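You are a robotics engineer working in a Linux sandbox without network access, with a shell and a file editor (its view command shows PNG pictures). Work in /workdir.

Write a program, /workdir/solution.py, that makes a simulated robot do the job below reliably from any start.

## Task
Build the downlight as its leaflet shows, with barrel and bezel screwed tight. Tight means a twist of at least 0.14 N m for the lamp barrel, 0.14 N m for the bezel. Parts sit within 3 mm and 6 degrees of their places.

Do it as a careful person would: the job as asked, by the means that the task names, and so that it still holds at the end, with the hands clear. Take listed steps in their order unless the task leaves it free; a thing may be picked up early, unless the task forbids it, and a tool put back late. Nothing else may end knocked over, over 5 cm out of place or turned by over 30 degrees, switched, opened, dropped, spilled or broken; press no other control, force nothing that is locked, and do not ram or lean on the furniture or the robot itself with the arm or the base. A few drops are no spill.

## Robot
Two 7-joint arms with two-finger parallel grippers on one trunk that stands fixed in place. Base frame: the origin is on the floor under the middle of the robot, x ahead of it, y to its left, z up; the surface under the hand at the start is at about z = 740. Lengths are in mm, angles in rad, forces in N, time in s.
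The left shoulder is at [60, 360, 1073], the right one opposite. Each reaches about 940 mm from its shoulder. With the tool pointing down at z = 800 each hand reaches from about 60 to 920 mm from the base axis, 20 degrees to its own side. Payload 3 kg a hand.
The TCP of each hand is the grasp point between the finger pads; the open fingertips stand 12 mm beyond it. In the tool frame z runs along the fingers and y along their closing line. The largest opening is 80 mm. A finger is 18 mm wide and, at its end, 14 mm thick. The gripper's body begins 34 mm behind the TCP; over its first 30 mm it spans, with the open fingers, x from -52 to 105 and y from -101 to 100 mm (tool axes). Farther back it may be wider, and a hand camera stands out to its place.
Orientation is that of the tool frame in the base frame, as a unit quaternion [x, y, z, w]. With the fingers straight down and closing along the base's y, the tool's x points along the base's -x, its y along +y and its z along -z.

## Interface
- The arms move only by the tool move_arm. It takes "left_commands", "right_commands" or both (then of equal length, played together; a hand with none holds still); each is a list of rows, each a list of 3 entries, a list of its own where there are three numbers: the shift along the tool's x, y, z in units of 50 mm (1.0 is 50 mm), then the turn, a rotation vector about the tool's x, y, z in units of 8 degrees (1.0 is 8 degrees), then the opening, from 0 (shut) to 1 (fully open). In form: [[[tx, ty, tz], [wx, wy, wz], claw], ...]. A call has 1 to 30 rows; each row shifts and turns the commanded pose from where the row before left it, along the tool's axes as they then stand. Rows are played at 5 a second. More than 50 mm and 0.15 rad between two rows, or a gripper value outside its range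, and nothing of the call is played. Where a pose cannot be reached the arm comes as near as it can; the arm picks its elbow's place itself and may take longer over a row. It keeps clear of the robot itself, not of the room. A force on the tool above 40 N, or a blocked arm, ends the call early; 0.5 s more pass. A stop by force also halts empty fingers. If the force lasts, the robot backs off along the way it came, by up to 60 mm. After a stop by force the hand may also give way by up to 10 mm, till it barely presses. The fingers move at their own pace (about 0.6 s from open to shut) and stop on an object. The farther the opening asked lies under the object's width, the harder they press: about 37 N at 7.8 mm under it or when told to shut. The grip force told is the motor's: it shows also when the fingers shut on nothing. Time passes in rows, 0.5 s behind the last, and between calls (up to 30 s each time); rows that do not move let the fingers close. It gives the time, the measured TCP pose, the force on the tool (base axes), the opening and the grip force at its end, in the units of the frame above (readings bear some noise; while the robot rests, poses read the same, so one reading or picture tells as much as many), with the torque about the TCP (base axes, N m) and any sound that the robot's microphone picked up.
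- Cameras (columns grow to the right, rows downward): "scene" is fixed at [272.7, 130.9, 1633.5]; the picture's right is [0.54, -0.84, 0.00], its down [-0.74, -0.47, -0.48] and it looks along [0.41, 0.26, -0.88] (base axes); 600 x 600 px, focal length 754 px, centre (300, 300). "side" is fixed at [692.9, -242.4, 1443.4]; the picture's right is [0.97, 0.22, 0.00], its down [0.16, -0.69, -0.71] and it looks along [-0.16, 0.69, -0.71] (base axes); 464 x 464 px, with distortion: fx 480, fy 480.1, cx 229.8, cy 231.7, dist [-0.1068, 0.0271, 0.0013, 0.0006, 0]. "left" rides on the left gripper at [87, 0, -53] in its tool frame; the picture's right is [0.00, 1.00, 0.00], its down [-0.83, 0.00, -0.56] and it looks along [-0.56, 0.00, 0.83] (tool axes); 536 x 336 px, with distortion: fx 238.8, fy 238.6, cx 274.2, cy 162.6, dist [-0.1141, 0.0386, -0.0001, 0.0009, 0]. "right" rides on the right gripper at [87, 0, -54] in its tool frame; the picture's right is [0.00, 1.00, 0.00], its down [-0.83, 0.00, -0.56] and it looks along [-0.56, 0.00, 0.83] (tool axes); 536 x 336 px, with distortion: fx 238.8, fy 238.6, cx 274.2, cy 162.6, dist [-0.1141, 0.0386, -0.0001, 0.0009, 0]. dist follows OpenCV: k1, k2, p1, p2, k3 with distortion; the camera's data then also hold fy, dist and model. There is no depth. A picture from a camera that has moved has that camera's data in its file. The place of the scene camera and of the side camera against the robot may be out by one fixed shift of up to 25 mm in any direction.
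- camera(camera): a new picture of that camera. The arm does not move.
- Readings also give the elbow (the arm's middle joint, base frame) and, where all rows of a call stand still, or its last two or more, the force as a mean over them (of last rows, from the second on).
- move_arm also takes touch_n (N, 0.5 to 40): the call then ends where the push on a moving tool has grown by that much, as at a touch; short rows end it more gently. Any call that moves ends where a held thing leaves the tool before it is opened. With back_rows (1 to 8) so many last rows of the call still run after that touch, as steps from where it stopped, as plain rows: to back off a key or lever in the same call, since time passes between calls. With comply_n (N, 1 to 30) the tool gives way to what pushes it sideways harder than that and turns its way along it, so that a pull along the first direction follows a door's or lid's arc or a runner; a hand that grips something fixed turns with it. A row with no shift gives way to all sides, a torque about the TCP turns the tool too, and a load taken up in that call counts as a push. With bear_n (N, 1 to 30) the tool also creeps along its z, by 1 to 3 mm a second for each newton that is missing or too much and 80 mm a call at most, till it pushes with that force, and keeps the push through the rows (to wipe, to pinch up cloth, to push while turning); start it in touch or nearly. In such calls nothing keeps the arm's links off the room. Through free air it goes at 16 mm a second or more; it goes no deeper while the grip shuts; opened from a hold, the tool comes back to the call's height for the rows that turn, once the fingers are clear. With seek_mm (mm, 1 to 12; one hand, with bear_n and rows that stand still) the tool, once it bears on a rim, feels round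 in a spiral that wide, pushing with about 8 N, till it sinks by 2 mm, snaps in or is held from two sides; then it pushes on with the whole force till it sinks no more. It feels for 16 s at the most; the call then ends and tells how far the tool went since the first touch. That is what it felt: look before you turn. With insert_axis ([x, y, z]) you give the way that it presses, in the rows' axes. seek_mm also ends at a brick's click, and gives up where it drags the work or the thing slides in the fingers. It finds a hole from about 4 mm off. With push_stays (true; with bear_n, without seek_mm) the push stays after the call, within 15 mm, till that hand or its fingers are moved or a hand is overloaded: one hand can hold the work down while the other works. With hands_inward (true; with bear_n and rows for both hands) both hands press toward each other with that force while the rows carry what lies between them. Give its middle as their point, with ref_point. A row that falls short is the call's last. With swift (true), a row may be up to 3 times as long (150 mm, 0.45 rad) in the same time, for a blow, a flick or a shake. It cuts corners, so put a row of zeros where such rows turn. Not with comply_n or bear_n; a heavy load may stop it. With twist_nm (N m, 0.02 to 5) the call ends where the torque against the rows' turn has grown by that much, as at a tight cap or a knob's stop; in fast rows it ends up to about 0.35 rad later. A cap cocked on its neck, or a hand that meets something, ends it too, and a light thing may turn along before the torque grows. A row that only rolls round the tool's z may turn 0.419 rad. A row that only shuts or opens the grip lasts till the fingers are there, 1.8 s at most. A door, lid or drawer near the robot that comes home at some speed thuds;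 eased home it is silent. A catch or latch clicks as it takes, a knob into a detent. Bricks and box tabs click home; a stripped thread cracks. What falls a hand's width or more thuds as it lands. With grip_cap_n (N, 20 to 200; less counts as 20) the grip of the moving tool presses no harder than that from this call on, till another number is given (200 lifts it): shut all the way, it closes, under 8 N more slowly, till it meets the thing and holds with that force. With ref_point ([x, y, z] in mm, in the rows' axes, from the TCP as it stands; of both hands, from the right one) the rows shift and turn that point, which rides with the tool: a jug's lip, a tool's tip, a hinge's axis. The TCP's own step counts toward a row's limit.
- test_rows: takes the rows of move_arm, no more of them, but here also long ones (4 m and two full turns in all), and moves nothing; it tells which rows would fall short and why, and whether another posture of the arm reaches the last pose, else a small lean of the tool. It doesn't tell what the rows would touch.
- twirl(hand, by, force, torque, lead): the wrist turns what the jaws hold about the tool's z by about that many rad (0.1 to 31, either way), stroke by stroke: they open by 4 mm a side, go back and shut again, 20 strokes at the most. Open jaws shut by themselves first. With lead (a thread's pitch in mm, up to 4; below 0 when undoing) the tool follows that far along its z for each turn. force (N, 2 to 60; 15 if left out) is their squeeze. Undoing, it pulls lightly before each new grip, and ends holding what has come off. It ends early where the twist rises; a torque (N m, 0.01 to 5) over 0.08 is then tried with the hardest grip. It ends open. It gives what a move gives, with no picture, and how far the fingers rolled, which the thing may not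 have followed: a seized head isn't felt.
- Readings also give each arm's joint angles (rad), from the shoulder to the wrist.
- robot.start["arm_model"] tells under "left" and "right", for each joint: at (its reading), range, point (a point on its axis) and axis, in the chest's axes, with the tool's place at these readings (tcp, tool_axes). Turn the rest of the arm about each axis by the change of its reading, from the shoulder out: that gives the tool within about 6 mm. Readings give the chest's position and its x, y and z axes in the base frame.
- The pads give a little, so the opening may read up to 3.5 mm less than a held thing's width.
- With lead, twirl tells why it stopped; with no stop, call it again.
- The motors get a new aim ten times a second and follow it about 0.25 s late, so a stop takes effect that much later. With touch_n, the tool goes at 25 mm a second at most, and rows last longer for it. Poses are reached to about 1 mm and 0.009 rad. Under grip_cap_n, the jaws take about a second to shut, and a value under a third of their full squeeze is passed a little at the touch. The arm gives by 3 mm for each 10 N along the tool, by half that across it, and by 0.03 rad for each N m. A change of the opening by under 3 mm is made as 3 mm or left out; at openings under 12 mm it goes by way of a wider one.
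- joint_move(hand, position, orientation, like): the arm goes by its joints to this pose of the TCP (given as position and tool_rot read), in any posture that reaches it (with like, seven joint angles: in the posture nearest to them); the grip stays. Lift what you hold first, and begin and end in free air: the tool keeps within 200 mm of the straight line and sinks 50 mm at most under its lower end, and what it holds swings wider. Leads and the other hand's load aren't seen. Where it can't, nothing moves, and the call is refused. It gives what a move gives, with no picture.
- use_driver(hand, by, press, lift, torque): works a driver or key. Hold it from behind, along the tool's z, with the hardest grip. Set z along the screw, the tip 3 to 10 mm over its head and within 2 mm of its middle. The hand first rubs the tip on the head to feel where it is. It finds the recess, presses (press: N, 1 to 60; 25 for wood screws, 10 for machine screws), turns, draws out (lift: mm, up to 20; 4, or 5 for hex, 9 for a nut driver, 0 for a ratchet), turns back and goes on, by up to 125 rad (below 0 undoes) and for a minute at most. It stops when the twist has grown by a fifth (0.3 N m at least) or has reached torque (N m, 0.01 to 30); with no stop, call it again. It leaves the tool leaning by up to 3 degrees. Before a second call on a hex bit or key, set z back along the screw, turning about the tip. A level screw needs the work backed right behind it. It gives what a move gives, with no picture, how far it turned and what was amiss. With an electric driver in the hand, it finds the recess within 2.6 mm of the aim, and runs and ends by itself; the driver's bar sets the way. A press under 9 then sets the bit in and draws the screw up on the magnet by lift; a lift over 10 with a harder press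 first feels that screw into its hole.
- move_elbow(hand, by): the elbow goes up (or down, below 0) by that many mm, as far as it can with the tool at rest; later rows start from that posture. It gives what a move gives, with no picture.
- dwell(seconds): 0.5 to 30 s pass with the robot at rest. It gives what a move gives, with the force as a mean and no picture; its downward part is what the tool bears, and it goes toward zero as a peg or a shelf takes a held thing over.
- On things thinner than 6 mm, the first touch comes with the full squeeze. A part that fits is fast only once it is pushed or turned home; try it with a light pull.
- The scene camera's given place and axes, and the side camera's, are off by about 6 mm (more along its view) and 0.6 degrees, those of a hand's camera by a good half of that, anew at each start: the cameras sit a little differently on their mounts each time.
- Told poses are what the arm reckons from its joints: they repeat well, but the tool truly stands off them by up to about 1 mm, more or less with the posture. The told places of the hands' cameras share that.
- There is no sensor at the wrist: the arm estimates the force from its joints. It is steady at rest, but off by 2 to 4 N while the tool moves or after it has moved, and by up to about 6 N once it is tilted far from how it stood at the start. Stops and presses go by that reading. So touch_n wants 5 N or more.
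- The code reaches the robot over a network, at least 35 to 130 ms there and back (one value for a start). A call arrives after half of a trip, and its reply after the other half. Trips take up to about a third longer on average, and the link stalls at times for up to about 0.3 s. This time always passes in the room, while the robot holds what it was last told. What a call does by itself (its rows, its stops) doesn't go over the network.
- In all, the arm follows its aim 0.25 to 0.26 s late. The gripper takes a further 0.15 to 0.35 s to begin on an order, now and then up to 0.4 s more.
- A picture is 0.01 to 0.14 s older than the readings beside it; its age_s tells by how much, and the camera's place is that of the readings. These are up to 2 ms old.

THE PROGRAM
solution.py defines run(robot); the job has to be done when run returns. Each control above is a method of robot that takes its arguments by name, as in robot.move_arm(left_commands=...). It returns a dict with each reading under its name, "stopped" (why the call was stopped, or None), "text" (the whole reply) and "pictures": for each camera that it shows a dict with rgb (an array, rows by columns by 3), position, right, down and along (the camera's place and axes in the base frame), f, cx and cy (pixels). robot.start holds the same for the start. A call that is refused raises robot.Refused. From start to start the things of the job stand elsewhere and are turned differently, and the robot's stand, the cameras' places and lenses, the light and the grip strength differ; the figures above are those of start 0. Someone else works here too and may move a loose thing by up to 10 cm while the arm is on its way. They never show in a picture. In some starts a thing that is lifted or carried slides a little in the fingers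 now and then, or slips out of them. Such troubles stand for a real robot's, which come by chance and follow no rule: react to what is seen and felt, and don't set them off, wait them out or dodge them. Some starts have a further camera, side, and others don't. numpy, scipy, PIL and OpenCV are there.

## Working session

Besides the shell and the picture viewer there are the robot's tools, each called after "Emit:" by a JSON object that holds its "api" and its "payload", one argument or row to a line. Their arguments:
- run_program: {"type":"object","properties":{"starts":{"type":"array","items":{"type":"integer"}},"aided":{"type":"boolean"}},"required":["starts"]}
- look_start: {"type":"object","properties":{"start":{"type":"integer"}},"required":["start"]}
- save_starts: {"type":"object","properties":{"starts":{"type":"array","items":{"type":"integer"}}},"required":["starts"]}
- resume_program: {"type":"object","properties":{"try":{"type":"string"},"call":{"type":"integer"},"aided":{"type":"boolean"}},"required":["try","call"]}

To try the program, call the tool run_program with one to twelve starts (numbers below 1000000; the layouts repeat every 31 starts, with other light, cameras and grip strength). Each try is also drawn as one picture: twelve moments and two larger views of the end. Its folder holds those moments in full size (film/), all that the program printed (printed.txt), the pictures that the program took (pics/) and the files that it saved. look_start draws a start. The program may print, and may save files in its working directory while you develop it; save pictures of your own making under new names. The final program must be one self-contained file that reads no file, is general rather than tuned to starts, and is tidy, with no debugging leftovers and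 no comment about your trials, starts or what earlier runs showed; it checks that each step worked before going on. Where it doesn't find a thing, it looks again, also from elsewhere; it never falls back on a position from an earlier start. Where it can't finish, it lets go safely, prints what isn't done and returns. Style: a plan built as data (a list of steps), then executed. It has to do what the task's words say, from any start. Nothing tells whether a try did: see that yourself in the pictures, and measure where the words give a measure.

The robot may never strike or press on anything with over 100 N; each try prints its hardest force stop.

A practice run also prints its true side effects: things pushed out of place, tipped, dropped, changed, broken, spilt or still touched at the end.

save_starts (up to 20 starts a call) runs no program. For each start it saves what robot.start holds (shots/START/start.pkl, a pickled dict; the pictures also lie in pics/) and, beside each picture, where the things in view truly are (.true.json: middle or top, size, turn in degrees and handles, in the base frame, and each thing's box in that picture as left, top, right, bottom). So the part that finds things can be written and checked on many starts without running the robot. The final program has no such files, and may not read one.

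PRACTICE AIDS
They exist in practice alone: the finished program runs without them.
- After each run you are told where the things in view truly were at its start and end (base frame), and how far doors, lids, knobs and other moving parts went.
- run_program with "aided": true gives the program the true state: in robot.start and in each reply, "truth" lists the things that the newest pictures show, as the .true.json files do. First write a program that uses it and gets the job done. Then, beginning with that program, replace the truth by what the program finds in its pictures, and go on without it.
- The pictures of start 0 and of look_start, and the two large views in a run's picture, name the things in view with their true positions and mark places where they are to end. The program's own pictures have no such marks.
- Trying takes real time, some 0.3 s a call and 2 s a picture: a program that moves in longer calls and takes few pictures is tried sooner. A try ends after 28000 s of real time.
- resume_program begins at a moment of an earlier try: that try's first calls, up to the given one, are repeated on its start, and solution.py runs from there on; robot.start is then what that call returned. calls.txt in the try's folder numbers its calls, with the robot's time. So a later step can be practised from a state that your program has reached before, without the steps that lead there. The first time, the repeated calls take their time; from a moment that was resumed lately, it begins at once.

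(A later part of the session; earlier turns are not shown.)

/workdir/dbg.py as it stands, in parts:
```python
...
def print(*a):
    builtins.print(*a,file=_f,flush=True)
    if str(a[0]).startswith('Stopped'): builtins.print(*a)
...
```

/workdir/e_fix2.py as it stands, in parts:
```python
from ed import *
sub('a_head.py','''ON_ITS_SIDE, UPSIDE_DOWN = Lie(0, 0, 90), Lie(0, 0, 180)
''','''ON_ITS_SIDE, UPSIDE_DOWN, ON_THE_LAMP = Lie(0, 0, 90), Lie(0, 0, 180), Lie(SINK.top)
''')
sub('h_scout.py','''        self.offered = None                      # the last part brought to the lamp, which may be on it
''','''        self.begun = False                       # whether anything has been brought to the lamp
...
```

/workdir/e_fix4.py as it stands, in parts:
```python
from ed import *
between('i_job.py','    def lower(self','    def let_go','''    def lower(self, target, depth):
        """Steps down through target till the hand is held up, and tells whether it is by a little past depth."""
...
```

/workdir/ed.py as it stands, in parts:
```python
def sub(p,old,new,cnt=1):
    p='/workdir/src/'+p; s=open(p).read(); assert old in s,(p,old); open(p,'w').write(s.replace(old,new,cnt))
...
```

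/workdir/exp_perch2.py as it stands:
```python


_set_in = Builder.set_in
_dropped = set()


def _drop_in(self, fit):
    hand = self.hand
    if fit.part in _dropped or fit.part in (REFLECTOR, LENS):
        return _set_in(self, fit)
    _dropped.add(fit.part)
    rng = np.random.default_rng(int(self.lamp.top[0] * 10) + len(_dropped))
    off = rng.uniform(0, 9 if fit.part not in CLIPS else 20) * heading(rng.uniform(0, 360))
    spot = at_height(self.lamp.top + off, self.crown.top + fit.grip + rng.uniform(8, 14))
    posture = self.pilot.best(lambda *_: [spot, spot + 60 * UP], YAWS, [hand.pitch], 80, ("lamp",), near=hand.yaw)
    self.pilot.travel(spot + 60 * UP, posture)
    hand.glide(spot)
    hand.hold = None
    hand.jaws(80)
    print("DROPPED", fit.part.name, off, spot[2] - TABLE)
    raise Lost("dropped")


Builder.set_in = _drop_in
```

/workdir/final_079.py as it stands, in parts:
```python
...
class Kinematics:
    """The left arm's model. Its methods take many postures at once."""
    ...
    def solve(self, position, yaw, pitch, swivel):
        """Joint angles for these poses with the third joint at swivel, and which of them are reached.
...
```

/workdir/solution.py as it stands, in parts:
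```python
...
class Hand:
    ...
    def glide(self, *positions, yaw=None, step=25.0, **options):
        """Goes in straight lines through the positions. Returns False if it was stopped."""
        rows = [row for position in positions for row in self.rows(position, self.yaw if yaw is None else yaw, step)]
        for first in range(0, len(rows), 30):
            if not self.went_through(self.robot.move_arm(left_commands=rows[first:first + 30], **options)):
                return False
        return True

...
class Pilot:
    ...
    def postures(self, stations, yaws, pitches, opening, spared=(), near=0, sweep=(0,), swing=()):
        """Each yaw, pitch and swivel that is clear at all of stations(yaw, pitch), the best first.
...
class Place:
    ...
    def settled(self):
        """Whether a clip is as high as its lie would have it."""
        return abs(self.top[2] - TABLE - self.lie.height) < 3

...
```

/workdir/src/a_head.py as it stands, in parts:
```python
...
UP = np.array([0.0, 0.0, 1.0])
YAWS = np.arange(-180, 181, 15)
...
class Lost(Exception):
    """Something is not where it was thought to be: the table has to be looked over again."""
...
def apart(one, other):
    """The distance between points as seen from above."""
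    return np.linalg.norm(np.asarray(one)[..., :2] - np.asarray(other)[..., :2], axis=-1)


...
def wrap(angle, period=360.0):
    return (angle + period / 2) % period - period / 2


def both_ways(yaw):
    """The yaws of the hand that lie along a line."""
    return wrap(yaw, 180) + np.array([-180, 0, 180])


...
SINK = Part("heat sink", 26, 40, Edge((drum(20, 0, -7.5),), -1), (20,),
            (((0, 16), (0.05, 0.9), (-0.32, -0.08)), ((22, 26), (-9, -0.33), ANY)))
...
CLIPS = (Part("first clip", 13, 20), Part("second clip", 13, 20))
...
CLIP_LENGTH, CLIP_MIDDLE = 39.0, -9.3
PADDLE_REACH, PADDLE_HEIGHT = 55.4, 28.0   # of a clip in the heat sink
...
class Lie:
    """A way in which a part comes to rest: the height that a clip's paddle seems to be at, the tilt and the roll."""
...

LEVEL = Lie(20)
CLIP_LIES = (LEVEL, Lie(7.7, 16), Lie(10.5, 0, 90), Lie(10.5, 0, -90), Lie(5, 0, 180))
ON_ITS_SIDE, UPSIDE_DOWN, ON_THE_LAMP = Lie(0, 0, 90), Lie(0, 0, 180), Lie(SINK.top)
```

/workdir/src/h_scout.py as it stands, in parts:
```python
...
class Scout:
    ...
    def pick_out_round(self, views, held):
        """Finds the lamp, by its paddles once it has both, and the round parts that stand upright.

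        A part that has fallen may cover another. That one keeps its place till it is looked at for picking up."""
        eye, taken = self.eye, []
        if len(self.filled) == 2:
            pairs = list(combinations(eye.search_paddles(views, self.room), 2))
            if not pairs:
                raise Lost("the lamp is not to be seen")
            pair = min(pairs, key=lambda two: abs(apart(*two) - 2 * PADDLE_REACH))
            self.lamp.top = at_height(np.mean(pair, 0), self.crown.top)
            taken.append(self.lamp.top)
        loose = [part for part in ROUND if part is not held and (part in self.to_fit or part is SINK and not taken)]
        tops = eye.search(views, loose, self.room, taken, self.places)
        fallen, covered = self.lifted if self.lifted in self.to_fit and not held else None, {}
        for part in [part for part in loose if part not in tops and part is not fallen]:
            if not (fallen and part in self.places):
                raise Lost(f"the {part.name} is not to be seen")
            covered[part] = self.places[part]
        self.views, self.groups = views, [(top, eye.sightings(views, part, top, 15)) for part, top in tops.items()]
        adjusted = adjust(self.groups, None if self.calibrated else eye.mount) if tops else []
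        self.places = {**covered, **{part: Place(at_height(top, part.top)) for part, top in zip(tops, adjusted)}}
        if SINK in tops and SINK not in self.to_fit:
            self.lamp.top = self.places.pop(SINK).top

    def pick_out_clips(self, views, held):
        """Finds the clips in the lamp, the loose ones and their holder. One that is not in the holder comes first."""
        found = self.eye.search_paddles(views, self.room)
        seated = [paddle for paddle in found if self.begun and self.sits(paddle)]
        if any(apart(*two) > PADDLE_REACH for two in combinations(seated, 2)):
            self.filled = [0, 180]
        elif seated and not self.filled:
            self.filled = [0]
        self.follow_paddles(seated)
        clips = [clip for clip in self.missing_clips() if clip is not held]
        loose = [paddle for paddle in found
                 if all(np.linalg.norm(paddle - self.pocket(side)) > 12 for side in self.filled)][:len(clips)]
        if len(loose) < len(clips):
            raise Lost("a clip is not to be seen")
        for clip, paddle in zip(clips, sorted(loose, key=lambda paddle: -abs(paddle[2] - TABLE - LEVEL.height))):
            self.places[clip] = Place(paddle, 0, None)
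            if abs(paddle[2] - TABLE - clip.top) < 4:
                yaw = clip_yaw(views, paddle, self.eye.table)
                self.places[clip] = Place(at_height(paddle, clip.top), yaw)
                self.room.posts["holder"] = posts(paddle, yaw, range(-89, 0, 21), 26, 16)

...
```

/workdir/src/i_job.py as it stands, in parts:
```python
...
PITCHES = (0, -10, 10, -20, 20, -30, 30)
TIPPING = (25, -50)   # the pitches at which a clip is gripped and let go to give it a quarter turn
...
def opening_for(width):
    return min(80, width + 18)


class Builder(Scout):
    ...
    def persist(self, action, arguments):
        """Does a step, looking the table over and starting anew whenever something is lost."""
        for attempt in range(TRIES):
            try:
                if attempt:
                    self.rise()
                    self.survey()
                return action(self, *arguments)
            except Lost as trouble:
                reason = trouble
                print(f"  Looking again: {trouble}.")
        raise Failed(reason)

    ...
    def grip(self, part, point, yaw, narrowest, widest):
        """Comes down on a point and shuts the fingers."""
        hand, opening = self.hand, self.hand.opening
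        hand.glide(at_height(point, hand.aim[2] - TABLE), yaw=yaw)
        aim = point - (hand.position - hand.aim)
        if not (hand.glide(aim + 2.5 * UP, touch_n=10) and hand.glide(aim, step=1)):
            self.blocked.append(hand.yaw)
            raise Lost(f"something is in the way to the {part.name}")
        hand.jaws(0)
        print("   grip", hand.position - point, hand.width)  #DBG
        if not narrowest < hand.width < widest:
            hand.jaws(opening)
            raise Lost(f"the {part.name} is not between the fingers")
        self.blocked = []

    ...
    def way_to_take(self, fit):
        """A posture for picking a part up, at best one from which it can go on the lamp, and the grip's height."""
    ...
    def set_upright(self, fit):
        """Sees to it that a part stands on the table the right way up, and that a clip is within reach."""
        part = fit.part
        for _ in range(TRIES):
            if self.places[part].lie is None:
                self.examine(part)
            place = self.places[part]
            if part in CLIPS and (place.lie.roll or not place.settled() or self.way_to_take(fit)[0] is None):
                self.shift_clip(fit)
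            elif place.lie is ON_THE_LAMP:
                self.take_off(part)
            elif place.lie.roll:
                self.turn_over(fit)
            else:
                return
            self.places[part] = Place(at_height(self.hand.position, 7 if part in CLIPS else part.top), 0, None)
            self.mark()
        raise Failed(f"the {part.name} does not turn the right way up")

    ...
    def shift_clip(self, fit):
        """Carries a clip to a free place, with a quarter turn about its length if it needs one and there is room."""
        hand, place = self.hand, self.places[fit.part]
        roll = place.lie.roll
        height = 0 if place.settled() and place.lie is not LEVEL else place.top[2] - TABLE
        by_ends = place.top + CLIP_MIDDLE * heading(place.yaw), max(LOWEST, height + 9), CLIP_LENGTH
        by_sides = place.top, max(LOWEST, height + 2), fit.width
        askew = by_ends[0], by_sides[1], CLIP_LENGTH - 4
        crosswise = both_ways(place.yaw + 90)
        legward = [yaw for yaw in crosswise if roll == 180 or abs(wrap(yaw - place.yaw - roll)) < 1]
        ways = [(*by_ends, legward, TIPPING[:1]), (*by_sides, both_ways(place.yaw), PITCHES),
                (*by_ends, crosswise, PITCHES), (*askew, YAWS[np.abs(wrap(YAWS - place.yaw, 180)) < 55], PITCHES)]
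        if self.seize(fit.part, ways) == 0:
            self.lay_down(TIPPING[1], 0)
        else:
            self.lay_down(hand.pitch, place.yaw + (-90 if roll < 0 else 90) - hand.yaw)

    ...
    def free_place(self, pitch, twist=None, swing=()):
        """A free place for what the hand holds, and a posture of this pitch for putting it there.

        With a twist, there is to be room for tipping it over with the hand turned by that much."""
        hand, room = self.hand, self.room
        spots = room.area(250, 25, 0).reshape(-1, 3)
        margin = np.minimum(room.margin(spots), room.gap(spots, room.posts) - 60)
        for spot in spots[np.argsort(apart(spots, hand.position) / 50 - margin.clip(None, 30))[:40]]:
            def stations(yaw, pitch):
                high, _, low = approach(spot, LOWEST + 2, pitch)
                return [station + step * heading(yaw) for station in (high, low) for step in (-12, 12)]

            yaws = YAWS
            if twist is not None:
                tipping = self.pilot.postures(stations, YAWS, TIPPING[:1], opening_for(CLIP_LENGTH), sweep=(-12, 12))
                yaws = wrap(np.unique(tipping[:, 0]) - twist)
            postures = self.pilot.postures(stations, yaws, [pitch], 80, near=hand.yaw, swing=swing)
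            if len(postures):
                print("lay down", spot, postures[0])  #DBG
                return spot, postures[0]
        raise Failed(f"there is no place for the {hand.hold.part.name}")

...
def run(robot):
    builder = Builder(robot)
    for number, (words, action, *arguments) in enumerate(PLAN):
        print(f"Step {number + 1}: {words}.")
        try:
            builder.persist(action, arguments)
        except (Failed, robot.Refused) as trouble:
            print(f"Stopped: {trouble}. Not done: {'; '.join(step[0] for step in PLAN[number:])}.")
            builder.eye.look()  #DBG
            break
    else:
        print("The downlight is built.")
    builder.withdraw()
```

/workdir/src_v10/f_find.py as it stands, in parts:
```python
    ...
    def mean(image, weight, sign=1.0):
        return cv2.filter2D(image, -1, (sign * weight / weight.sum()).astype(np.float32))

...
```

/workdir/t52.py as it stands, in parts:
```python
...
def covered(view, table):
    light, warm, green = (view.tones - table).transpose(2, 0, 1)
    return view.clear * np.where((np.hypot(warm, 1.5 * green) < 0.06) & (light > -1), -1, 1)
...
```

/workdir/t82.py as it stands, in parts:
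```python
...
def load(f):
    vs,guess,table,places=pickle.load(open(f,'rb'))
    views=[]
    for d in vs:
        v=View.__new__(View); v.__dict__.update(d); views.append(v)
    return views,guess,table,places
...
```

```bash
cd /workdir && cat src/e_view.py src/f_find.py
```

```text
# ---------------------------------------------------------------- seeing

# A finger's outline with a margin: z in the tool frame, inner and outer y from its pad.
FINGER_OUTLINE = np.array([(17, -3, 18), (-8, -3, 22), (-25, -3, 34), (-45, -12, 40)])


class View:
    """A picture of the hand's camera.

    mount holds how that camera is off its told place: a shift (mm) and a turn (0.01 rad) along its own axes."""

    def __init__(self, picture, tcp, opening, mount):
        self.tcp, self.mount = tcp, mount
        self.place = np.array(picture["position"], float)
        self.axes = Rotation.from_matrix(np.array([picture[key] for key in ("right", "down", "along")]).T).as_matrix()
        self.focal = np.array([picture["f"], picture.get("fy", picture["f"])])
        self.centre = np.array([picture["cx"], picture["cy"]])
        self.distortion = picture.get("dist", np.zeros(5))
        self.rgb = picture["rgb"].astype(np.float32)
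        red, green, blue = np.log(cv2.GaussianBlur(self.rgb, (0, 0), 0.6) + 6).transpose(2, 0, 1)
        self.tones = np.dstack([(red + green + blue) / 3, red - blue, green - (red + blue) / 2])
        self.clear = np.ones(red.shape, np.float32)
        self.clear[[0, -1]] = self.clear[:, [0, -1]] = 0
        for side in (-1, 1):
            for low, high in ((0, 1), (1, 2), (2, 3)):
                self.hide([(x, side * (opening / 2 + y), z) for z, *ys in FINGER_OUTLINE[[low, high]] for y in ys
                           for x in (-12, 12)])

    def hide(self, corners):
        """Marks what a solid with these corners in the tool frame covers."""
        pixels = self.pixels((np.array(corners, float) - CAMERA) @ CAMERA_AXES)
        cv2.fillConvexPoly(self.clear, cv2.convexHull(pixels.round().astype(np.int32)), 0)

    def pixels(self, seen):
        """The pixels of points that are given along the camera's own axes."""
        depth = np.maximum(seen[..., 2], 0.55 * np.hypot(seen[..., 0], seen[..., 1]) + 1e-6)
        x, y = seen[..., 0] / depth, seen[..., 1] / depth
        k1, k2, p1, p2, k3 = self.distortion
        r = x * x + y * y
        gain = 1 + r * (k1 + r * (k2 + r * k3))
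        bent = [x * gain + 2 * p1 * x * y + p2 * (r + 2 * x * x), y * gain + p1 * (r + 2 * y * y) + 2 * p2 * x * y]
        return np.stack(bent, -1) * self.focal + self.centre

    def project(self, points):
        seen = (points - self.place) @ self.axes - self.mount[:3]
        return self.pixels(seen @ cv2.Rodrigues(self.mount[3:] / 100)[0])

    def sample(self, image, pixels, smooth=cv2.INTER_LINEAR):
        return cv2.remap(image, pixels.astype(np.float32), None, smooth)

    def at(self, points):
        """Lightness, warmth and greenness at a grid of points, and where they can be seen."""
        pixels = self.project(points)
        return self.sample(self.tones, pixels), self.sample(self.clear, pixels) > 0.99


def likeness(view, part, points, table):
    """How well the part's top fits round each point of a level grid: near 1 where it stands, NaN where unseen."""
    pitch = points[1, 0, 0] - points[0, 0, 0]
    tones, seen = view.at(points)
    steps = np.arange(-int(34 / pitch), int(34 / pitch) + 1) * pitch
    x, y = np.meshgrid(steps, steps, indexing="ij")
    radius, angle = np.hypot(x, y), np.arctan2(y, x)

    def mean(image, weight, sign=1.0):
        return cv2.filter2D(image, -1, (sign * weight / weight.sum()).astype(np.float32))

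    down, across = (cv2.Sobel(tones, -1, *way) / (8 * pitch) for way in ((0, 1), (1, 0)))
    energy = (down ** 2 + across ** 2).sum(-1) + 0.02 ** 2
    rims = sum(np.exp(-(radius - rim) ** 2 / 2) for rim in part.rims)
    score = (mean(seen * (down ** 2 - across ** 2).sum(-1) / energy, rims, np.cos(2 * angle))
             + mean(seen * 2 * (down * across).sum(-1) / energy, rims, np.sin(2 * angle)))
    if part.rings and seen.any():
        light = np.where(seen, tones[..., 0], np.median(tones[seen, 0]))
        light -= cv2.medianBlur((light * 45).astype(np.uint8), int(50 / pitch) * 2 + 1) / np.float32(45)
        for (inner, outer), *limits in part.rings:
            ring = (radius >= inner) & (radius <= outer)
            for image, (low, high), weight in zip((light, tones[..., 1] - table[1]), limits, (2, 5)):
                value = mean(image, ring)
                score -= weight * np.abs(value - value.clip(low, high))
    slope = apart(points, view.place) / (view.place[2] - points[..., 2])
    return np.where((mean(seen.astype(np.float32), rims) > 0.9) & (slope < 1.2), score, np.nan)


def silhouette(view, corners):
    """Points along the outline of a convex solid, and which way is outward there in the picture."""
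    pixels = view.project(corners)
    first = cv2.convexHull(pixels.astype(np.float32), returnPoints=False)[:, 0]
    second = np.roll(first, -1)
    side = pixels[second] - pixels[first]
    length = np.linalg.norm(side, axis=1)
    along = np.arange(0.5, length.sum(), 1.5)
    k = np.searchsorted(length.cumsum(), along)
    back = (length.cumsum()[k] - along) / length[k]
    points = corners[second[k]] + back[:, None] * (corners[first[k]] - corners[second[k]])
    return points, side[k, ::-1] * [1, -1] / length[k, None]


def steepest(view, edge, pixels, outward, reach):
    """Where the picture changes most across an outline, and how much (0 where no edge is seen)."""
    steps = np.arange(-reach - 0.5, reach + 0.6, 0.25)
    line = pixels[:, None] + steps[:, None] * outward[:, None]
    colour = view.sample(view.rgb, line, cv2.INTER_CUBIC)
    change = 4 * ndimage.gaussian_filter1d(colour, 2, axis=1, order=1)[:, 2:-2]
    rise = edge.contrast * change.mean(-1) if edge.contrast else np.sqrt((change ** 2).mean(-1))
    peak = rise.argmax(1).clip(1, rise.shape[1] - 2)
    before, best, after = (rise[np.arange(len(peak)), peak + k] for k in (-1, 0, 1))
    offset = steps[peak + 2] + (0.125 * (before - after) / np.minimum(before - 2 * best + after, -1e-6)).clip(-1, 1)
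    good = (best > 2.5) & (best >= np.maximum(before, after)) & (view.sample(view.clear, line).min(1) > 0.99)
    return pixels + offset[:, None] * outward, best * good


def sight(view, edge, top, yaw=0.0):
    """Fits an outline from this first guess. Returns its top's centre, its yaw and the share of it that fits."""
    for reach in (3.0, 2.0, 1.5):
        outlines = [silhouette(view, top + turned(solid, yaw)) for solid in edge.solids]
        points, outward = map(np.concatenate, zip(*outlines))
        if edge.cover is not None:
            hull = cv2.convexHull(view.project(top + edge.cover).astype(np.float32))
            bare = [cv2.pointPolygonTest(hull, pixel, True) < -1 for pixel in view.project(points).tolist()]
            points, outward = points[bare], outward[bare]
        if len(points) < 12:
            return top, yaw, 0.0
        found, strength = steepest(view, edge, view.project(points), outward, reach)
        weight = np.sqrt(strength.clip(0, 15) / 15)

        def misses(change):
            moved = view.project(top + np.r_[change[:2], 0] + turned(points - top, change[2]))
            return np.r_[(((moved - found) * outward).sum(1) + change[3]) * weight, change / edge.slack]

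        fit = least_squares(misses, np.zeros(4), loss="cauchy", f_scale=0.25)
        top, yaw = top + np.r_[fit.x[:2], 0], yaw + fit.x[2]
    return top, yaw, np.mean((strength > 0) & (np.abs(fit.fun[:-4]) < 0.5))


def adjust(groups, mount=None):
    """Places things from where they were sighted, and the camera on its mount too if that is given.

    A group is a thing's expected top and its sightings, each a view and a pixel."""
    tops = np.array([top for top, _ in groups])

    def misses(values):
        shifts, prior = values[:tops.size].reshape(-1, 3), []
        if mount is not None:
            mount[:] = values[tops.size:]
            prior = mount / [15, 15, 15, 2, 2, 2]
        seen = [view.project(top) - pixel for top, (_, sightings) in zip(tops + shifts, groups)
                for view, pixel in sightings]
        return np.r_[np.ravel(seen), 0.25 * shifts[:, 2], prior]

    first = np.r_[np.zeros(tops.size), [] if mount is None else mount]
    fit = least_squares(misses, first, loss="soft_l1", f_scale=0.4)
    misses(fit.x)
    return tops + fit.x[:tops.size].reshape(-1, 3)


def paddles(view, points, table):
    """The orange paddles that are wholly seen on a level grid, each as the points that it covers."""
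    tones, seen = view.at(points)
    _, warm, green = (tones - table).transpose(2, 0, 1)
    labels, count = ndimage.label(seen & (warm / 2 - green > 0.42) & (warm / 2 + green > 0.1))
    cut = labels[ndimage.binary_dilation(~seen, iterations=2, border_value=1)]
    cell = (points[1, 0, 0] - points[0, 0, 0]) ** 2
    patches = [points[labels == label] for label in range(1, count + 1) if label not in cut]
    return [patch for patch in patches if 100 < len(patch) * cell < 650]


def overlap(one, other):
    """How far the hulls of two sets of pixels are the same, from 0 to 1."""
    one, other = (cv2.convexHull(pixels.astype(np.float32)) for pixels in (one, other))
    return 2 * cv2.intersectConvexConvex(one, other)[0] / (cv2.contourArea(one) + cv2.contourArea(other))


def clip_pose(views, paddle, table):
    """The yaw and the lie that best explain the outline of a clip's paddle and the grey of its steel."""
    poses = list(product(range(-180, 180, 3), CLIP_LIES))
    axes = Rotation.from_euler("ZYX", [(yaw, lie.tilt, lie.roll) for yaw, lie in poses], degrees=True).as_matrix()
    corners, steel = (paddle + np.einsum("nij,kj->nki", axes, shape) for shape in (PADDLE, STEEL))
    score = -len(views) / 20 * np.abs([paddle[2] - TABLE - lie.height for _, lie in poses])
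    for view in views:
        for patch in paddles(view, grid(paddle, 22, 0.5, paddle[2] - TABLE), table):
            outline = cv2.convexHull(view.project(patch).astype(np.float32))
            score += [3 * overlap(outline, pixels) for pixels in view.project(corners)]
        tones, seen = view.at(steel)
        light, warm, _ = (tones - table).transpose(2, 0, 1)
        score += (seen * (light > -1) * (-warm / 0.15).clip(0, 1)).mean(1)
    print("   lies", paddle, score.reshape(-1, 5).max(0) / len(views), poses[score.argmax()])  #DBG
    return poses[score.argmax()]


def drum_pose(views, part, guess, table):
    """The place, the yaw and the lie in which a round part that is not upright best covers what hides the table.

    Of the heat sink only what is black counts. If it lies on its side, its yaw points to its foot."""
    if part is SINK:
        solids, masks = BLACK_BODY, [((view.tones - table)[..., :2] < [-0.6, -0.06]).all(-1) for view in views]
    else:
        solids, masks = [drum(part.radius, 0, part.top)], [~is_bare(view.tones - table) for view in views]
    weights = [view.clear * (2 * ndimage.binary_fill_holes(mask) - 1) for view, mask in zip(views, masks)]

    def misfit(values, shape):
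        total = 0
        for view, weight in zip(views, weights):
            covered = np.zeros(weight.shape, np.uint8)
            for corners in shape:
                pixels = view.project(at_height(values, 0) + turned(corners, 5 * values[2])).round().astype(np.int32)
                cv2.fillConvexPoly(covered, cv2.convexHull(pixels), 1)
            total -= (weight * covered).sum()
        return total

    shapes = {UPSIDE_DOWN: [solid * [1, 1, -1] + part.top * UP for solid in solids],
              ON_ITS_SIDE: [solid[:, [2, 0, 1]] * [-1, 1, 1] + [part.top / 2, 0, part.radius] for solid in solids]}
    fits = []
    for lie, yaw in product(shapes, range(0, 360 if part is SINK else 180, 30)):
        simplex = np.r_[guess[:2], yaw / 5] + 5 * np.eye(4, 3)
        options = {"initial_simplex": simplex, "xatol": 0.5, "fatol": 20}
        fits.append((minimize(misfit, simplex[0], (shapes[lie],), "Nelder-Mead", options=options), lie))
    best, lie = min(fits, key=lambda fit: fit[0].fun)
    print("   fits", sorted((int(fit.fun), int(wrap(5 * fit.x[2])), lie.roll) for fit, lie in fits)[:14])  #DBG
    return at_height(best.x, part.top), 5 * best.x[2], lie


def sharpness(views, top, radius):
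    """How much the pictures change across a circle round a part's top."""
    ring = top + np.multiply.outer([radius - 0.25, radius + 0.25], SPOKES)
    return np.mean([np.median(np.linalg.norm(np.subtract(*view.at(ring)[0]), axis=-1)) for view in views])


def clip_yaw(views, paddle, table):
    """Which way the paddle of a clip in its brown holder points: away from the holder."""
    yaws = np.arange(-180, 180, 1.0)
    plate = block(np.arange(-102, 9, 3), np.arange(-21, 22, 3), [0])
    points = at_height(paddle, 5) + np.array([turned(plate, yaw) for yaw in yaws])
    score = np.zeros(len(yaws))
    for view in views:
        tones, seen = view.at(points)
        score += (seen * ((tones[..., 1] - table[1]).clip(0.1, 0.3) - 0.15)).sum(1)
    return yaws[ndimage.gaussian_filter1d(score, 2, mode="wrap").argmax()]


def holes_yaw(view, top):
    """The line through the LED module's two dark holes."""
    angles = np.arange(0, 360, 2)
    tones, _ = view.at(top + np.multiply.outer([11, 12, 13], [heading(angle) for angle in angles]))
    light = tones[..., 0].mean(0)
    dark = (np.median(light) - light - 0.08).clip(0)
    return np.angle((dark ** 2 * np.exp(2j * np.radians(angles))).sum(), deg=True) / 2


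def pockets_yaw(views, top, guesses):
    """The line through the heat sink's two pockets."""
    yaws, shares = np.array([sight(view, POCKETS, top, guess)[1:] for view in views for guess in guesses]).T
    votes = (np.abs(wrap(yaws[:, None] - yaws, 180)) < 2) * shares ** 6 + 1e-12
    best = votes.sum(1).argmax()
    return yaws[best] + np.average(wrap(yaws - yaws[best], 180), weights=votes[best])


def edge_pattern(tones):
    """The directions of the edges in a patch, whatever their strength and sign."""
    down, across = (cv2.Sobel(tones, -1, *way) / 8 for way in ((0, 1), (1, 0)))
    energy = (down ** 2 + across ** 2).sum(-1) + 0.015 ** 2
    pattern = np.array([(down ** 2 - across ** 2).sum(-1), 2 * (down * across).sum(-1)]) / energy
    return pattern - pattern.mean((1, 2), keepdims=True)


def slide(before, now, face):
    """How far a held part has slid down between two pictures. face is a grid over its top in the first one."""
    first = edge_pattern(before.sample(before.tones, before.project(face)))
    drops = np.arange(-2, 14, 0.2)
    score = np.array([(first * edge_pattern(now.sample(now.tones, before.project(face - drop * UP)))).sum()
                      for drop in drops])
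    score *= 1 - drops / 80   # of two drops that fit about as well, the lesser is likelier
    print("    slide", round(drops[score.argmax()], 1), round(score.max() / (first ** 2).sum(), 2), round(score[abs(drops - drops[score.argmax()]) > 1.5].max() / score.max(), 2))  #DBG
    return drops[score.argmax()]
```

```bash
cd /workdir && ls runs | tail -30 && cat > j6.py <<'E'
import pickle,glob,numpy as np
from scipy.spatial.transform import Rotation as R
rows=[]
for f in sorted(glob.glob('runs/0[5-8]*/calls.pkl')):
    try: st,calls=pickle.load(open(f,'rb'))
    except Exception: continue
    for n,(name,k,r) in enumerate(calls):
        if name=='move_arm' and 'left_commands' in k and len(k['left_commands'])==1 and k['left_commands'][0][2]==0 and not any(k['left_commands'][0][0]) and not any(k['left_commands'][0][1]):
            T=R.from_quat(r['left_tool_rot']).as_matrix()
            rows.append((f,n,r['left_joint angles'][5],np.degrees(np.arccos(-T[2,2])),r['left_gripper_width']))
j=np.array([r[2] for r in rows]); print(len(j),np.percentile(j,[0,1,2,5,10,25,50]))
print(st['arm_model']['left']['range'])
for r in rows:
    if r[2]<0.1: print(r[0],r[1],round(r[2],2),round(r[3]),r[4])
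E
python3 j6.py | tail -70
```

```text
074_start4
074_start8
075_start8
076_start2
077_start8
078_start8
079_start170
079_start171
079_start172
079_start173
079_start174
079_start175
079_start176
079_start177
079_start178
079_start179
079_start180
079_start181
080_start1
080_start12
080_start16
080_start25
080_start3
080_start9
081_start14
081_start16
081_start2
081_start21
081_start5
081_start7
503 [-0.572   -0.28832  0.04228  0.1125   0.199    0.335    0.508  ]
[[-2.86234, 2.86234], [-1.72788, 1.72788], [-2.86234, 2.86234], [0.10472, 3.03687], [-2.86234, 2.86234], [-0.57596, 3.12414], [-3.64774, 2.07694]]
runs/062_start134/calls.pkl 232 0.05 0 14.1
runs/062_start137/calls.pkl 142 -0.04 30 14.4
runs/069_start159/calls.pkl 779 0.07 0 58.8
runs/073_start10/calls.pkl 143 0.07 0 66.0
runs/078_start8/calls.pkl 47 0.08 10 0.0
runs/080_start12/calls.pkl 1139 0.07 20 58.6
runs/080_start16/calls.pkl 130 0.06 0 14.4
runs/080_start16/calls.pkl 215 0.06 0 14.6
runs/080_start16/calls.pkl 249 0.07 0 14.6
runs/080_start16/calls.pkl 1064 -0.0 20 59.0
runs/080_start25/calls.pkl 508 0.04 10 38.5
runs/080_start3/calls.pkl 239 -0.3 10 32.8
runs/080_start9/calls.pkl 952 0.09 0 38.2
runs/081_start14/calls.pkl 92 -0.06 10 6.3
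runs/081_start14/calls.pkl 287 -0.57 25 0.0
runs/081_start14/calls.pkl 319 -0.57 25 0.0
runs/081_start14/calls.pkl 351 -0.57 25 0.0
runs/081_start14/calls.pkl 383 -0.57 24 37.8
runs/081_start16/calls.pkl 128 0.07 0 14.6
runs/081_start21/calls.pkl 93 -0.29 20 6.4
runs/081_start21/calls.pkl 205 0.1 10 14.4
runs/081_start21/calls.pkl 359 0.0 10 14.4/workdir/j6.py:10: RuntimeWarning: invalid value encountered in arccos
  rows.append((f,n,r['left_joint angles'][5],np.degrees(np.arccos(-T[2,2])),r['left_gripper_width']))
```

```bash
cd /workdir && cat > j6b.py <<'E'
import pickle,numpy as np
np.set_printoptions(suppress=True,precision=2,linewidth=200)
import importlib.util
spec=importlib.util.spec_from_file_location('s','final_079.py'); s=importlib.util.module_from_spec(spec); spec.loader.exec_module(s)
st,calls=pickle.load(open('runs/081_start14/calls.pkl','rb'))
K=s.Kinematics(st)
for sw in s.SWIVELS:
    for z in (757,850,865):
        q,ok=K.solve(np.array([434,204,z]),-12,25,sw); print(sw,z,q[0],ok)
for n in range(278,292):
    name,k,r=calls[n]
    if 'left_position' in r: print(n,name,np.array(r['left_position']),np.array(r['left_joint angles']))
E
python3 j6b.py; grep -n "seize\|lay down\|Looking\|Stopped" runs/081_start14/out.txt | head -30
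```

```text
135:  Looking again: dropped.
178:seize first clip 1 [15.  10.  -0.5] 14.2 13.5
180:lay down [433.89 204.   740.  ] [-180.    10.    -0.5]
198:seize first clip 0 [-96.   25.   -0.5] 39.0 13.5
200:lay down [433.89 204.   740.  ] [-90.  -50.   -0.5]
256:  Looking again: dropped.
299:seize second clip 1 [93.   0.  -0.5] 14.2 13.5
301:lay down [433.89 204.   740.  ] [-105.     0.    -0.5]
320:seize second clip 0 [-12.   25.   -0.9] 39.0 13.5
322:  Looking again: the second clip is not between the fingers.
365:seize second clip 0 [-12.   25.   -0.9] 39.0 13.5
367:  Looking again: the second clip is not between the fingers.
410:seize second clip 0 [-12.   25.   -0.9] 39.0 13.5
412:  Looking again: the second clip is not between the fingers.
455:seize second clip 0 [-9.  25.  -0.9] 39.0 13.5
457:lay down [433.89 204.   740.  ] [-15.  -50.   -0.5]
458:Stopped: it found no way there; nothing moved. Not done: put the second clip in; set the LED module on its pins; set the barrel on; screw the barrel tight; put the reflector in; lay the lens on; set the bezel on; screw the bezel tight.
460:lay down [433.89 204.   740.  ] [-30.   25.   -0.5]Traceback (most recent call last):
  File "/workdir/j6b.py", line 4, in <module>
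    spec=importlib.util.spec_from_file_location('s','final_079.py'); s=importlib.util.module_from_spec(spec); spec.loader.exec_module(s)
                                                                                                              ~~~~~~~~~~~~~~~~~~~~~~~^^^
  File "<frozen importlib._bootstrap_external>", line 1023, in exec_module
  File "<frozen importlib._bootstrap>", line 488, in _call_with_frames_removed
  File "/workdir/final_079.py", line 240, in <module>
    @dataclass
     ^^^^^^^^^
    return wrap(cls)
    return _process_class(cls, init, repr, eq, order, unsafe_hash,
                          frozen, match_args, kw_only, slots,
                          weakref_slot)
    and _is_type(type, cls, dataclasses, dataclasses.KW_ONLY,
        ~~~~~~~~^^^^^^^^^^^^^^^^^^^^^^^^^^^^^^^^^^^^^^^^^^^^^
                 _is_kw_only))):
                 ^^^^^^^^^^^^
    ns = sys.modules.get(cls.__module__).__dict__
         ^^^^^^^^^^^^^^^^^^^^^^^^^^^^^^^^^^^^^^^^
AttributeError: 'NoneType' object has no attribute '__dict__'. Did you mean: '__dir__'?
```

```bash
cd /workdir && sed -i 's/^import importlib.util/import final_079 as s/; /^spec=/d' j6b.py && python3 j6b.py
```

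```text
-1.3 757 [ 2.16  1.25 -1.3   2.67  2.08  0.84 -0.98] [False]
-1.3 850 [ 1.55  0.42 -1.3   2.83 -0.92 -0.43  1.11] [ True]
-1.3 865 [ 1.66  0.18 -1.3   2.92 -0.36 -0.28  0.56] [ True]
-0.9 757 [ 1.68  0.79 -0.9   2.54  2.37  0.39 -1.52] [ True]
-0.9 850 [ 1.31  0.2  -0.9   2.92 -0.16 -0.33  0.41] [ True]
-0.9 865 [ 1.39  0.1  -0.9   2.93  0.17 -0.27  0.13] [ True]
-0.5 757 [ 0.93  0.6  -0.5   2.8  -0.22 -0.5   0.56] [False]
-0.5 850 [ 0.99  0.15 -0.5   2.92  0.17 -0.33  0.13] [ True]
-0.5 865 [ 1.05  0.08 -0.5   2.92  0.39 -0.28 -0.05] [ True]
-0.1 757 [ 0.58  0.54 -0.1   2.8   0.12 -0.5   0.18] [False]
-0.1 850 [ 0.33  0.14 -0.1   2.56 -2.26 -0.    2.  ] [False]
-0.1 865 [ 0.3   0.08 -0.1   2.62 -2.05 -0.01  2.  ] [False]
0.3 757 [-0.03  0.44  0.3   2.48 -2.56  0.23  2.  ] [False]
0.3 850 [-0.09  0.14  0.3   2.6  -2.14  0.04  2.  ] [False]
0.3 865 [-0.11  0.08  0.3   2.63 -2.    0.02  1.97] [ True]
278 joint_move [444.1 216.7 821.9] [ 0.92  0.18 -0.5   2.68  0.29  0.31  0.98]
279 joint_move [430.4 229.2 822.6] [ 0.88  0.14 -0.49  2.74  0.24  0.28  1.82]
281 move_arm [430.4 229.2 822.6] [ 0.88  0.14 -0.49  2.74  0.24  0.29  1.82]
282 joint_move [432.9 220.7 830.7] [ 1.02  0.13 -0.68  2.76 -0.54  0.21  1.6 ]
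283 joint_move [435.9 213.1 839. ] [ 1.22  0.26 -0.87  2.91 -0.3  -0.38  0.5 ]
284 move_arm [434.5 211.1 839. ] [ 1.24  0.26 -0.87  2.91 -0.28 -0.39  0.5 ]
285 move_arm [436.3 212.9 777.1] [ 0.73  0.47 -0.3   2.83 -0.03 -0.57  0.31]
286 move_arm [436.1 212.6 774.8] [ 0.69  0.48 -0.26  2.83 -0.   -0.57  0.28]
287 move_arm [436.1 212.5 774.9] [ 0.69  0.48 -0.26  2.83 -0.   -0.57  0.28]
288 move_arm [436.1 212.5 774.9] [ 0.69  0.48 -0.26  2.83 -0.   -0.57  0.28]
289 move_arm [436.  212.6 889.4] [ 1.15  0.   -0.49  2.82  1.16 -0.2  -0.73]
290 move_arm [435.9 212.7 889.2] [ 1.15  0.   -0.49  2.82  1.16 -0.2  -0.73]
291 joint_move [541.4 269.2 922.1] [ 0.75  0.07 -0.56  2.42  0.07  0.65 -0.5 ]
```

```bash
cd /workdir && cat > j6c.py <<'E'
import pickle,glob,numpy as np
from scipy.spatial.transform import Rotation as R
tot=0
for f in sorted(glob.glob('runs/0[4-8]*/calls.pkl')):
    try: st,calls=pickle.load(open(f,'rb'))
    except Exception: continue
    tot+=1; bad=[]
    for n,(name,k,r) in enumerate(calls):
        if 'left_joint angles' not in r: continue
        q=r['left_joint angles']
        if q[5]*np.cos(q[4])<-0.2 and name=='move_arm':
            T=R.from_quat(r['left_tool_rot']).as_matrix()
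            bad.append((n,round(q[4],1),round(q[5],2),round(np.degrees(np.arccos(min(1,-T[2,2])))),round(r['left_position'][2])))
    if bad: print(f,len(bad),bad[:4])
print(tot)
E
python3 j6c.py
```

```text
runs/040_start3/calls.pkl 3 [(184, 0.7, -0.3, 10, 757), (185, 0.7, -0.3, 10, 755), (186, 0.7, -0.3, 10, 755)]
runs/043_start103/calls.pkl 18 [(263, 2.0, 0.51, 28, 762), (264, 2.1, 0.51, 28, 760), (265, 2.1, 0.51, 28, 760), (373, 2.0, 0.51, 28, 770)]
runs/044_start103/calls.pkl 18 [(138, 2.0, 0.51, 28, 762), (139, 2.0, 0.51, 28, 760), (140, 2.0, 0.52, 28, 760), (281, 2.0, 0.5, 28, 769)]
runs/044_start24/calls.pkl 34 [(405, 2.2, 0.52, 28, 758), (406, 2.2, 0.52, 28, 756), (407, 2.2, 0.52, 28, 756), (408, 2.1, 0.44, 28, 799)]
runs/073_start10/calls.pkl 10 [(107, 2.0, 0.48, 28, 771), (108, 2.0, 0.48, 28, 769), (109, 2.0, 0.49, 28, 769), (166, 2.3, 0.45, 28, 766)]
runs/073_start3/calls.pkl 4 [(210, 2.3, 0.46, 28, 771), (211, 2.3, 0.46, 28, 768), (212, 2.3, 0.46, 28, 768), (213, 2.2, 0.39, 28, 799)]
runs/074_start8/calls.pkl 3 [(105, 2.0, 0.49, 28, 771), (106, 2.0, 0.49, 28, 769), (107, 2.0, 0.5, 28, 769)]
runs/078_start8/calls.pkl 3 [(154, 2.0, 0.48, 28, 771), (155, 2.0, 0.49, 28, 769), (156, 2.0, 0.49, 28, 769)]
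runs/080_start1/calls.pkl 3 [(1179, 2.1, 0.47, 28, 759), (1180, 2.1, 0.47, 28, 756), (1181, 2.1, 0.47, 28, 756)]
runs/080_start3/calls.pkl 3 [(237, 0.6, -0.29, 10, 757), (238, 0.6, -0.3, 10, 755), (239, 0.6, -0.3, 10, 755)]
runs/080_start9/calls.pkl 43 [(305, -2.3, 0.97, 56, 770), (306, -2.3, 0.98, 56, 769), (307, -2.3, 0.98, 56, 767), (308, -2.3, 0.98, 56, 766)]
runs/081_start14/calls.pkl 20 [(284, -0.3, -0.39, 25, 839), (285, -0.0, -0.57, 25, 777), (286, -0.0, -0.57, 25, 775), (287, -0.0, -0.57, 25, 775)]
runs/081_start21/calls.pkl 20 [(217, -0.4, -0.21, 26, 788), (218, -0.4, -0.22, 26, 787), (219, -0.4, -0.22, 26, 786), (220, -0.4, -0.22, 26, 784)]
90
```

```bash
cd /workdir && cp -r src src_v11 && cat > e1.py <<'E'
from ed import *
sub('h_scout.py','''        for part in [part for part in loose if part not in tops and part is not fallen]:
            if not (fallen and part in self.places):
                raise Lost(f"the {part.name} is not to be seen")
            covered[part] = self.places[part]
''','''        known = {SINK: self.lamp, **self.places}
        for part in [part for part in loose if part not in tops and part is not fallen]:
            if not (fallen and part in known):
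                raise Lost(f"the {part.name} is not to be seen")
            covered[part] = known[part]
''')
sub('h_scout.py','if SINK in tops and SINK not in self.to_fit:','if SINK in self.places and SINK not in self.to_fit:')
sub('h_scout.py','if any(apart(*two) > PADDLE_REACH for two in combinations(seated, 2)):','if any(apart(np.mean(two, 0), self.lamp.top) < 6 for two in combinations(seated, 2)):')
sub('a_head.py','''LEVEL = Lie(20)
CLIP_LIES = (LEVEL, Lie(7.7, 16),''','''LEVEL, ON_END = Lie(20), Lie(29, -90)
CLIP_LIES = (LEVEL, ON_END, Lie(7.7, 16),''')
sub('f_find.py','score.reshape(-1, 5)','score.reshape(-1, 6)')
sub('i_job.py','''            if part in CLIPS and (place.lie.roll or not place.settled() or self.way_to_take(fit)[0] is None):
''','''            toppled = place.lie.roll or place.lie is ON_END
            if part in CLIPS and (toppled or not place.settled() or self.way_to_take(fit)[0] is None):
''')
sub('i_job.py','''            elif place.lie.roll:
                self.turn_over''','''            elif toppled:
                self.turn_over''')
sub('i_job.py','''        """Carries a clip to a free place, with a quarter turn about its length if it needs one and there is room."""''','''        """Carries a clip to a free place, with a quarter turn if it needs one and there is room."""''')
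sub('i_job.py','''        ways = [(*by_ends, legward, TIPPING[:1]), (*by_sides, both_ways(place.yaw), PITCHES),
                (*by_ends, crosswise, PITCHES), (*askew, YAWS[np.abs(wrap(YAWS - place.yaw, 180)) < 55], PITCHES)]
''','''        tipping = (*by_sides, both_ways(place.yaw)) if place.lie is ON_END else (*by_ends, legward)
        ways = [(*tipping, TIPPING[:1]), (*by_sides, both_ways(place.yaw), PITCHES),
                (*by_ends, crosswise, PITCHES), (*askew, YAWS[np.abs(wrap(YAWS - place.yaw, 180)) < 55], PITCHES)]
''')
sub('i_job.py','''        if not (hand.glide(aim + 2.5 * UP, touch_n=10) and hand.glide(aim, step=1)):
''','''        if not (hand.glide(aim + 2.5 * UP, touch_n=10) and hand.glide(aim, step=1) and hand.position[2] < point[2] + 5):
''')
sub('i_job.py','''                tipping = self.pilot.postures(stations, YAWS, TIPPING[:1], opening_for(CLIP_LENGTH), sweep=(-12, 12))
''','''                tipping = self.pilot.postures(stations, YAWS, TIPPING[:1], opening_for(CLIP_LENGTH), sweep=(-12, 12),
                                              swing=TIPPING[:1])
''')
sub('i_job.py','''            except Lost as trouble:
                reason = trouble''','''            except (Lost, self.hand.robot.Refused) as trouble:
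                reason = trouble''')
sub('i_job.py','except (Failed, robot.Refused) as trouble:','except Failed as trouble:')
E
python3 e1.py && ./build.sh && awk 'length>120' solution.py; python3 lint.py | grep -v shadows; ./build.sh exp_perch2.py dbg.py
```

```text
1791 solution.py
once: ['numpy', 'run']
1880 solution.py
```

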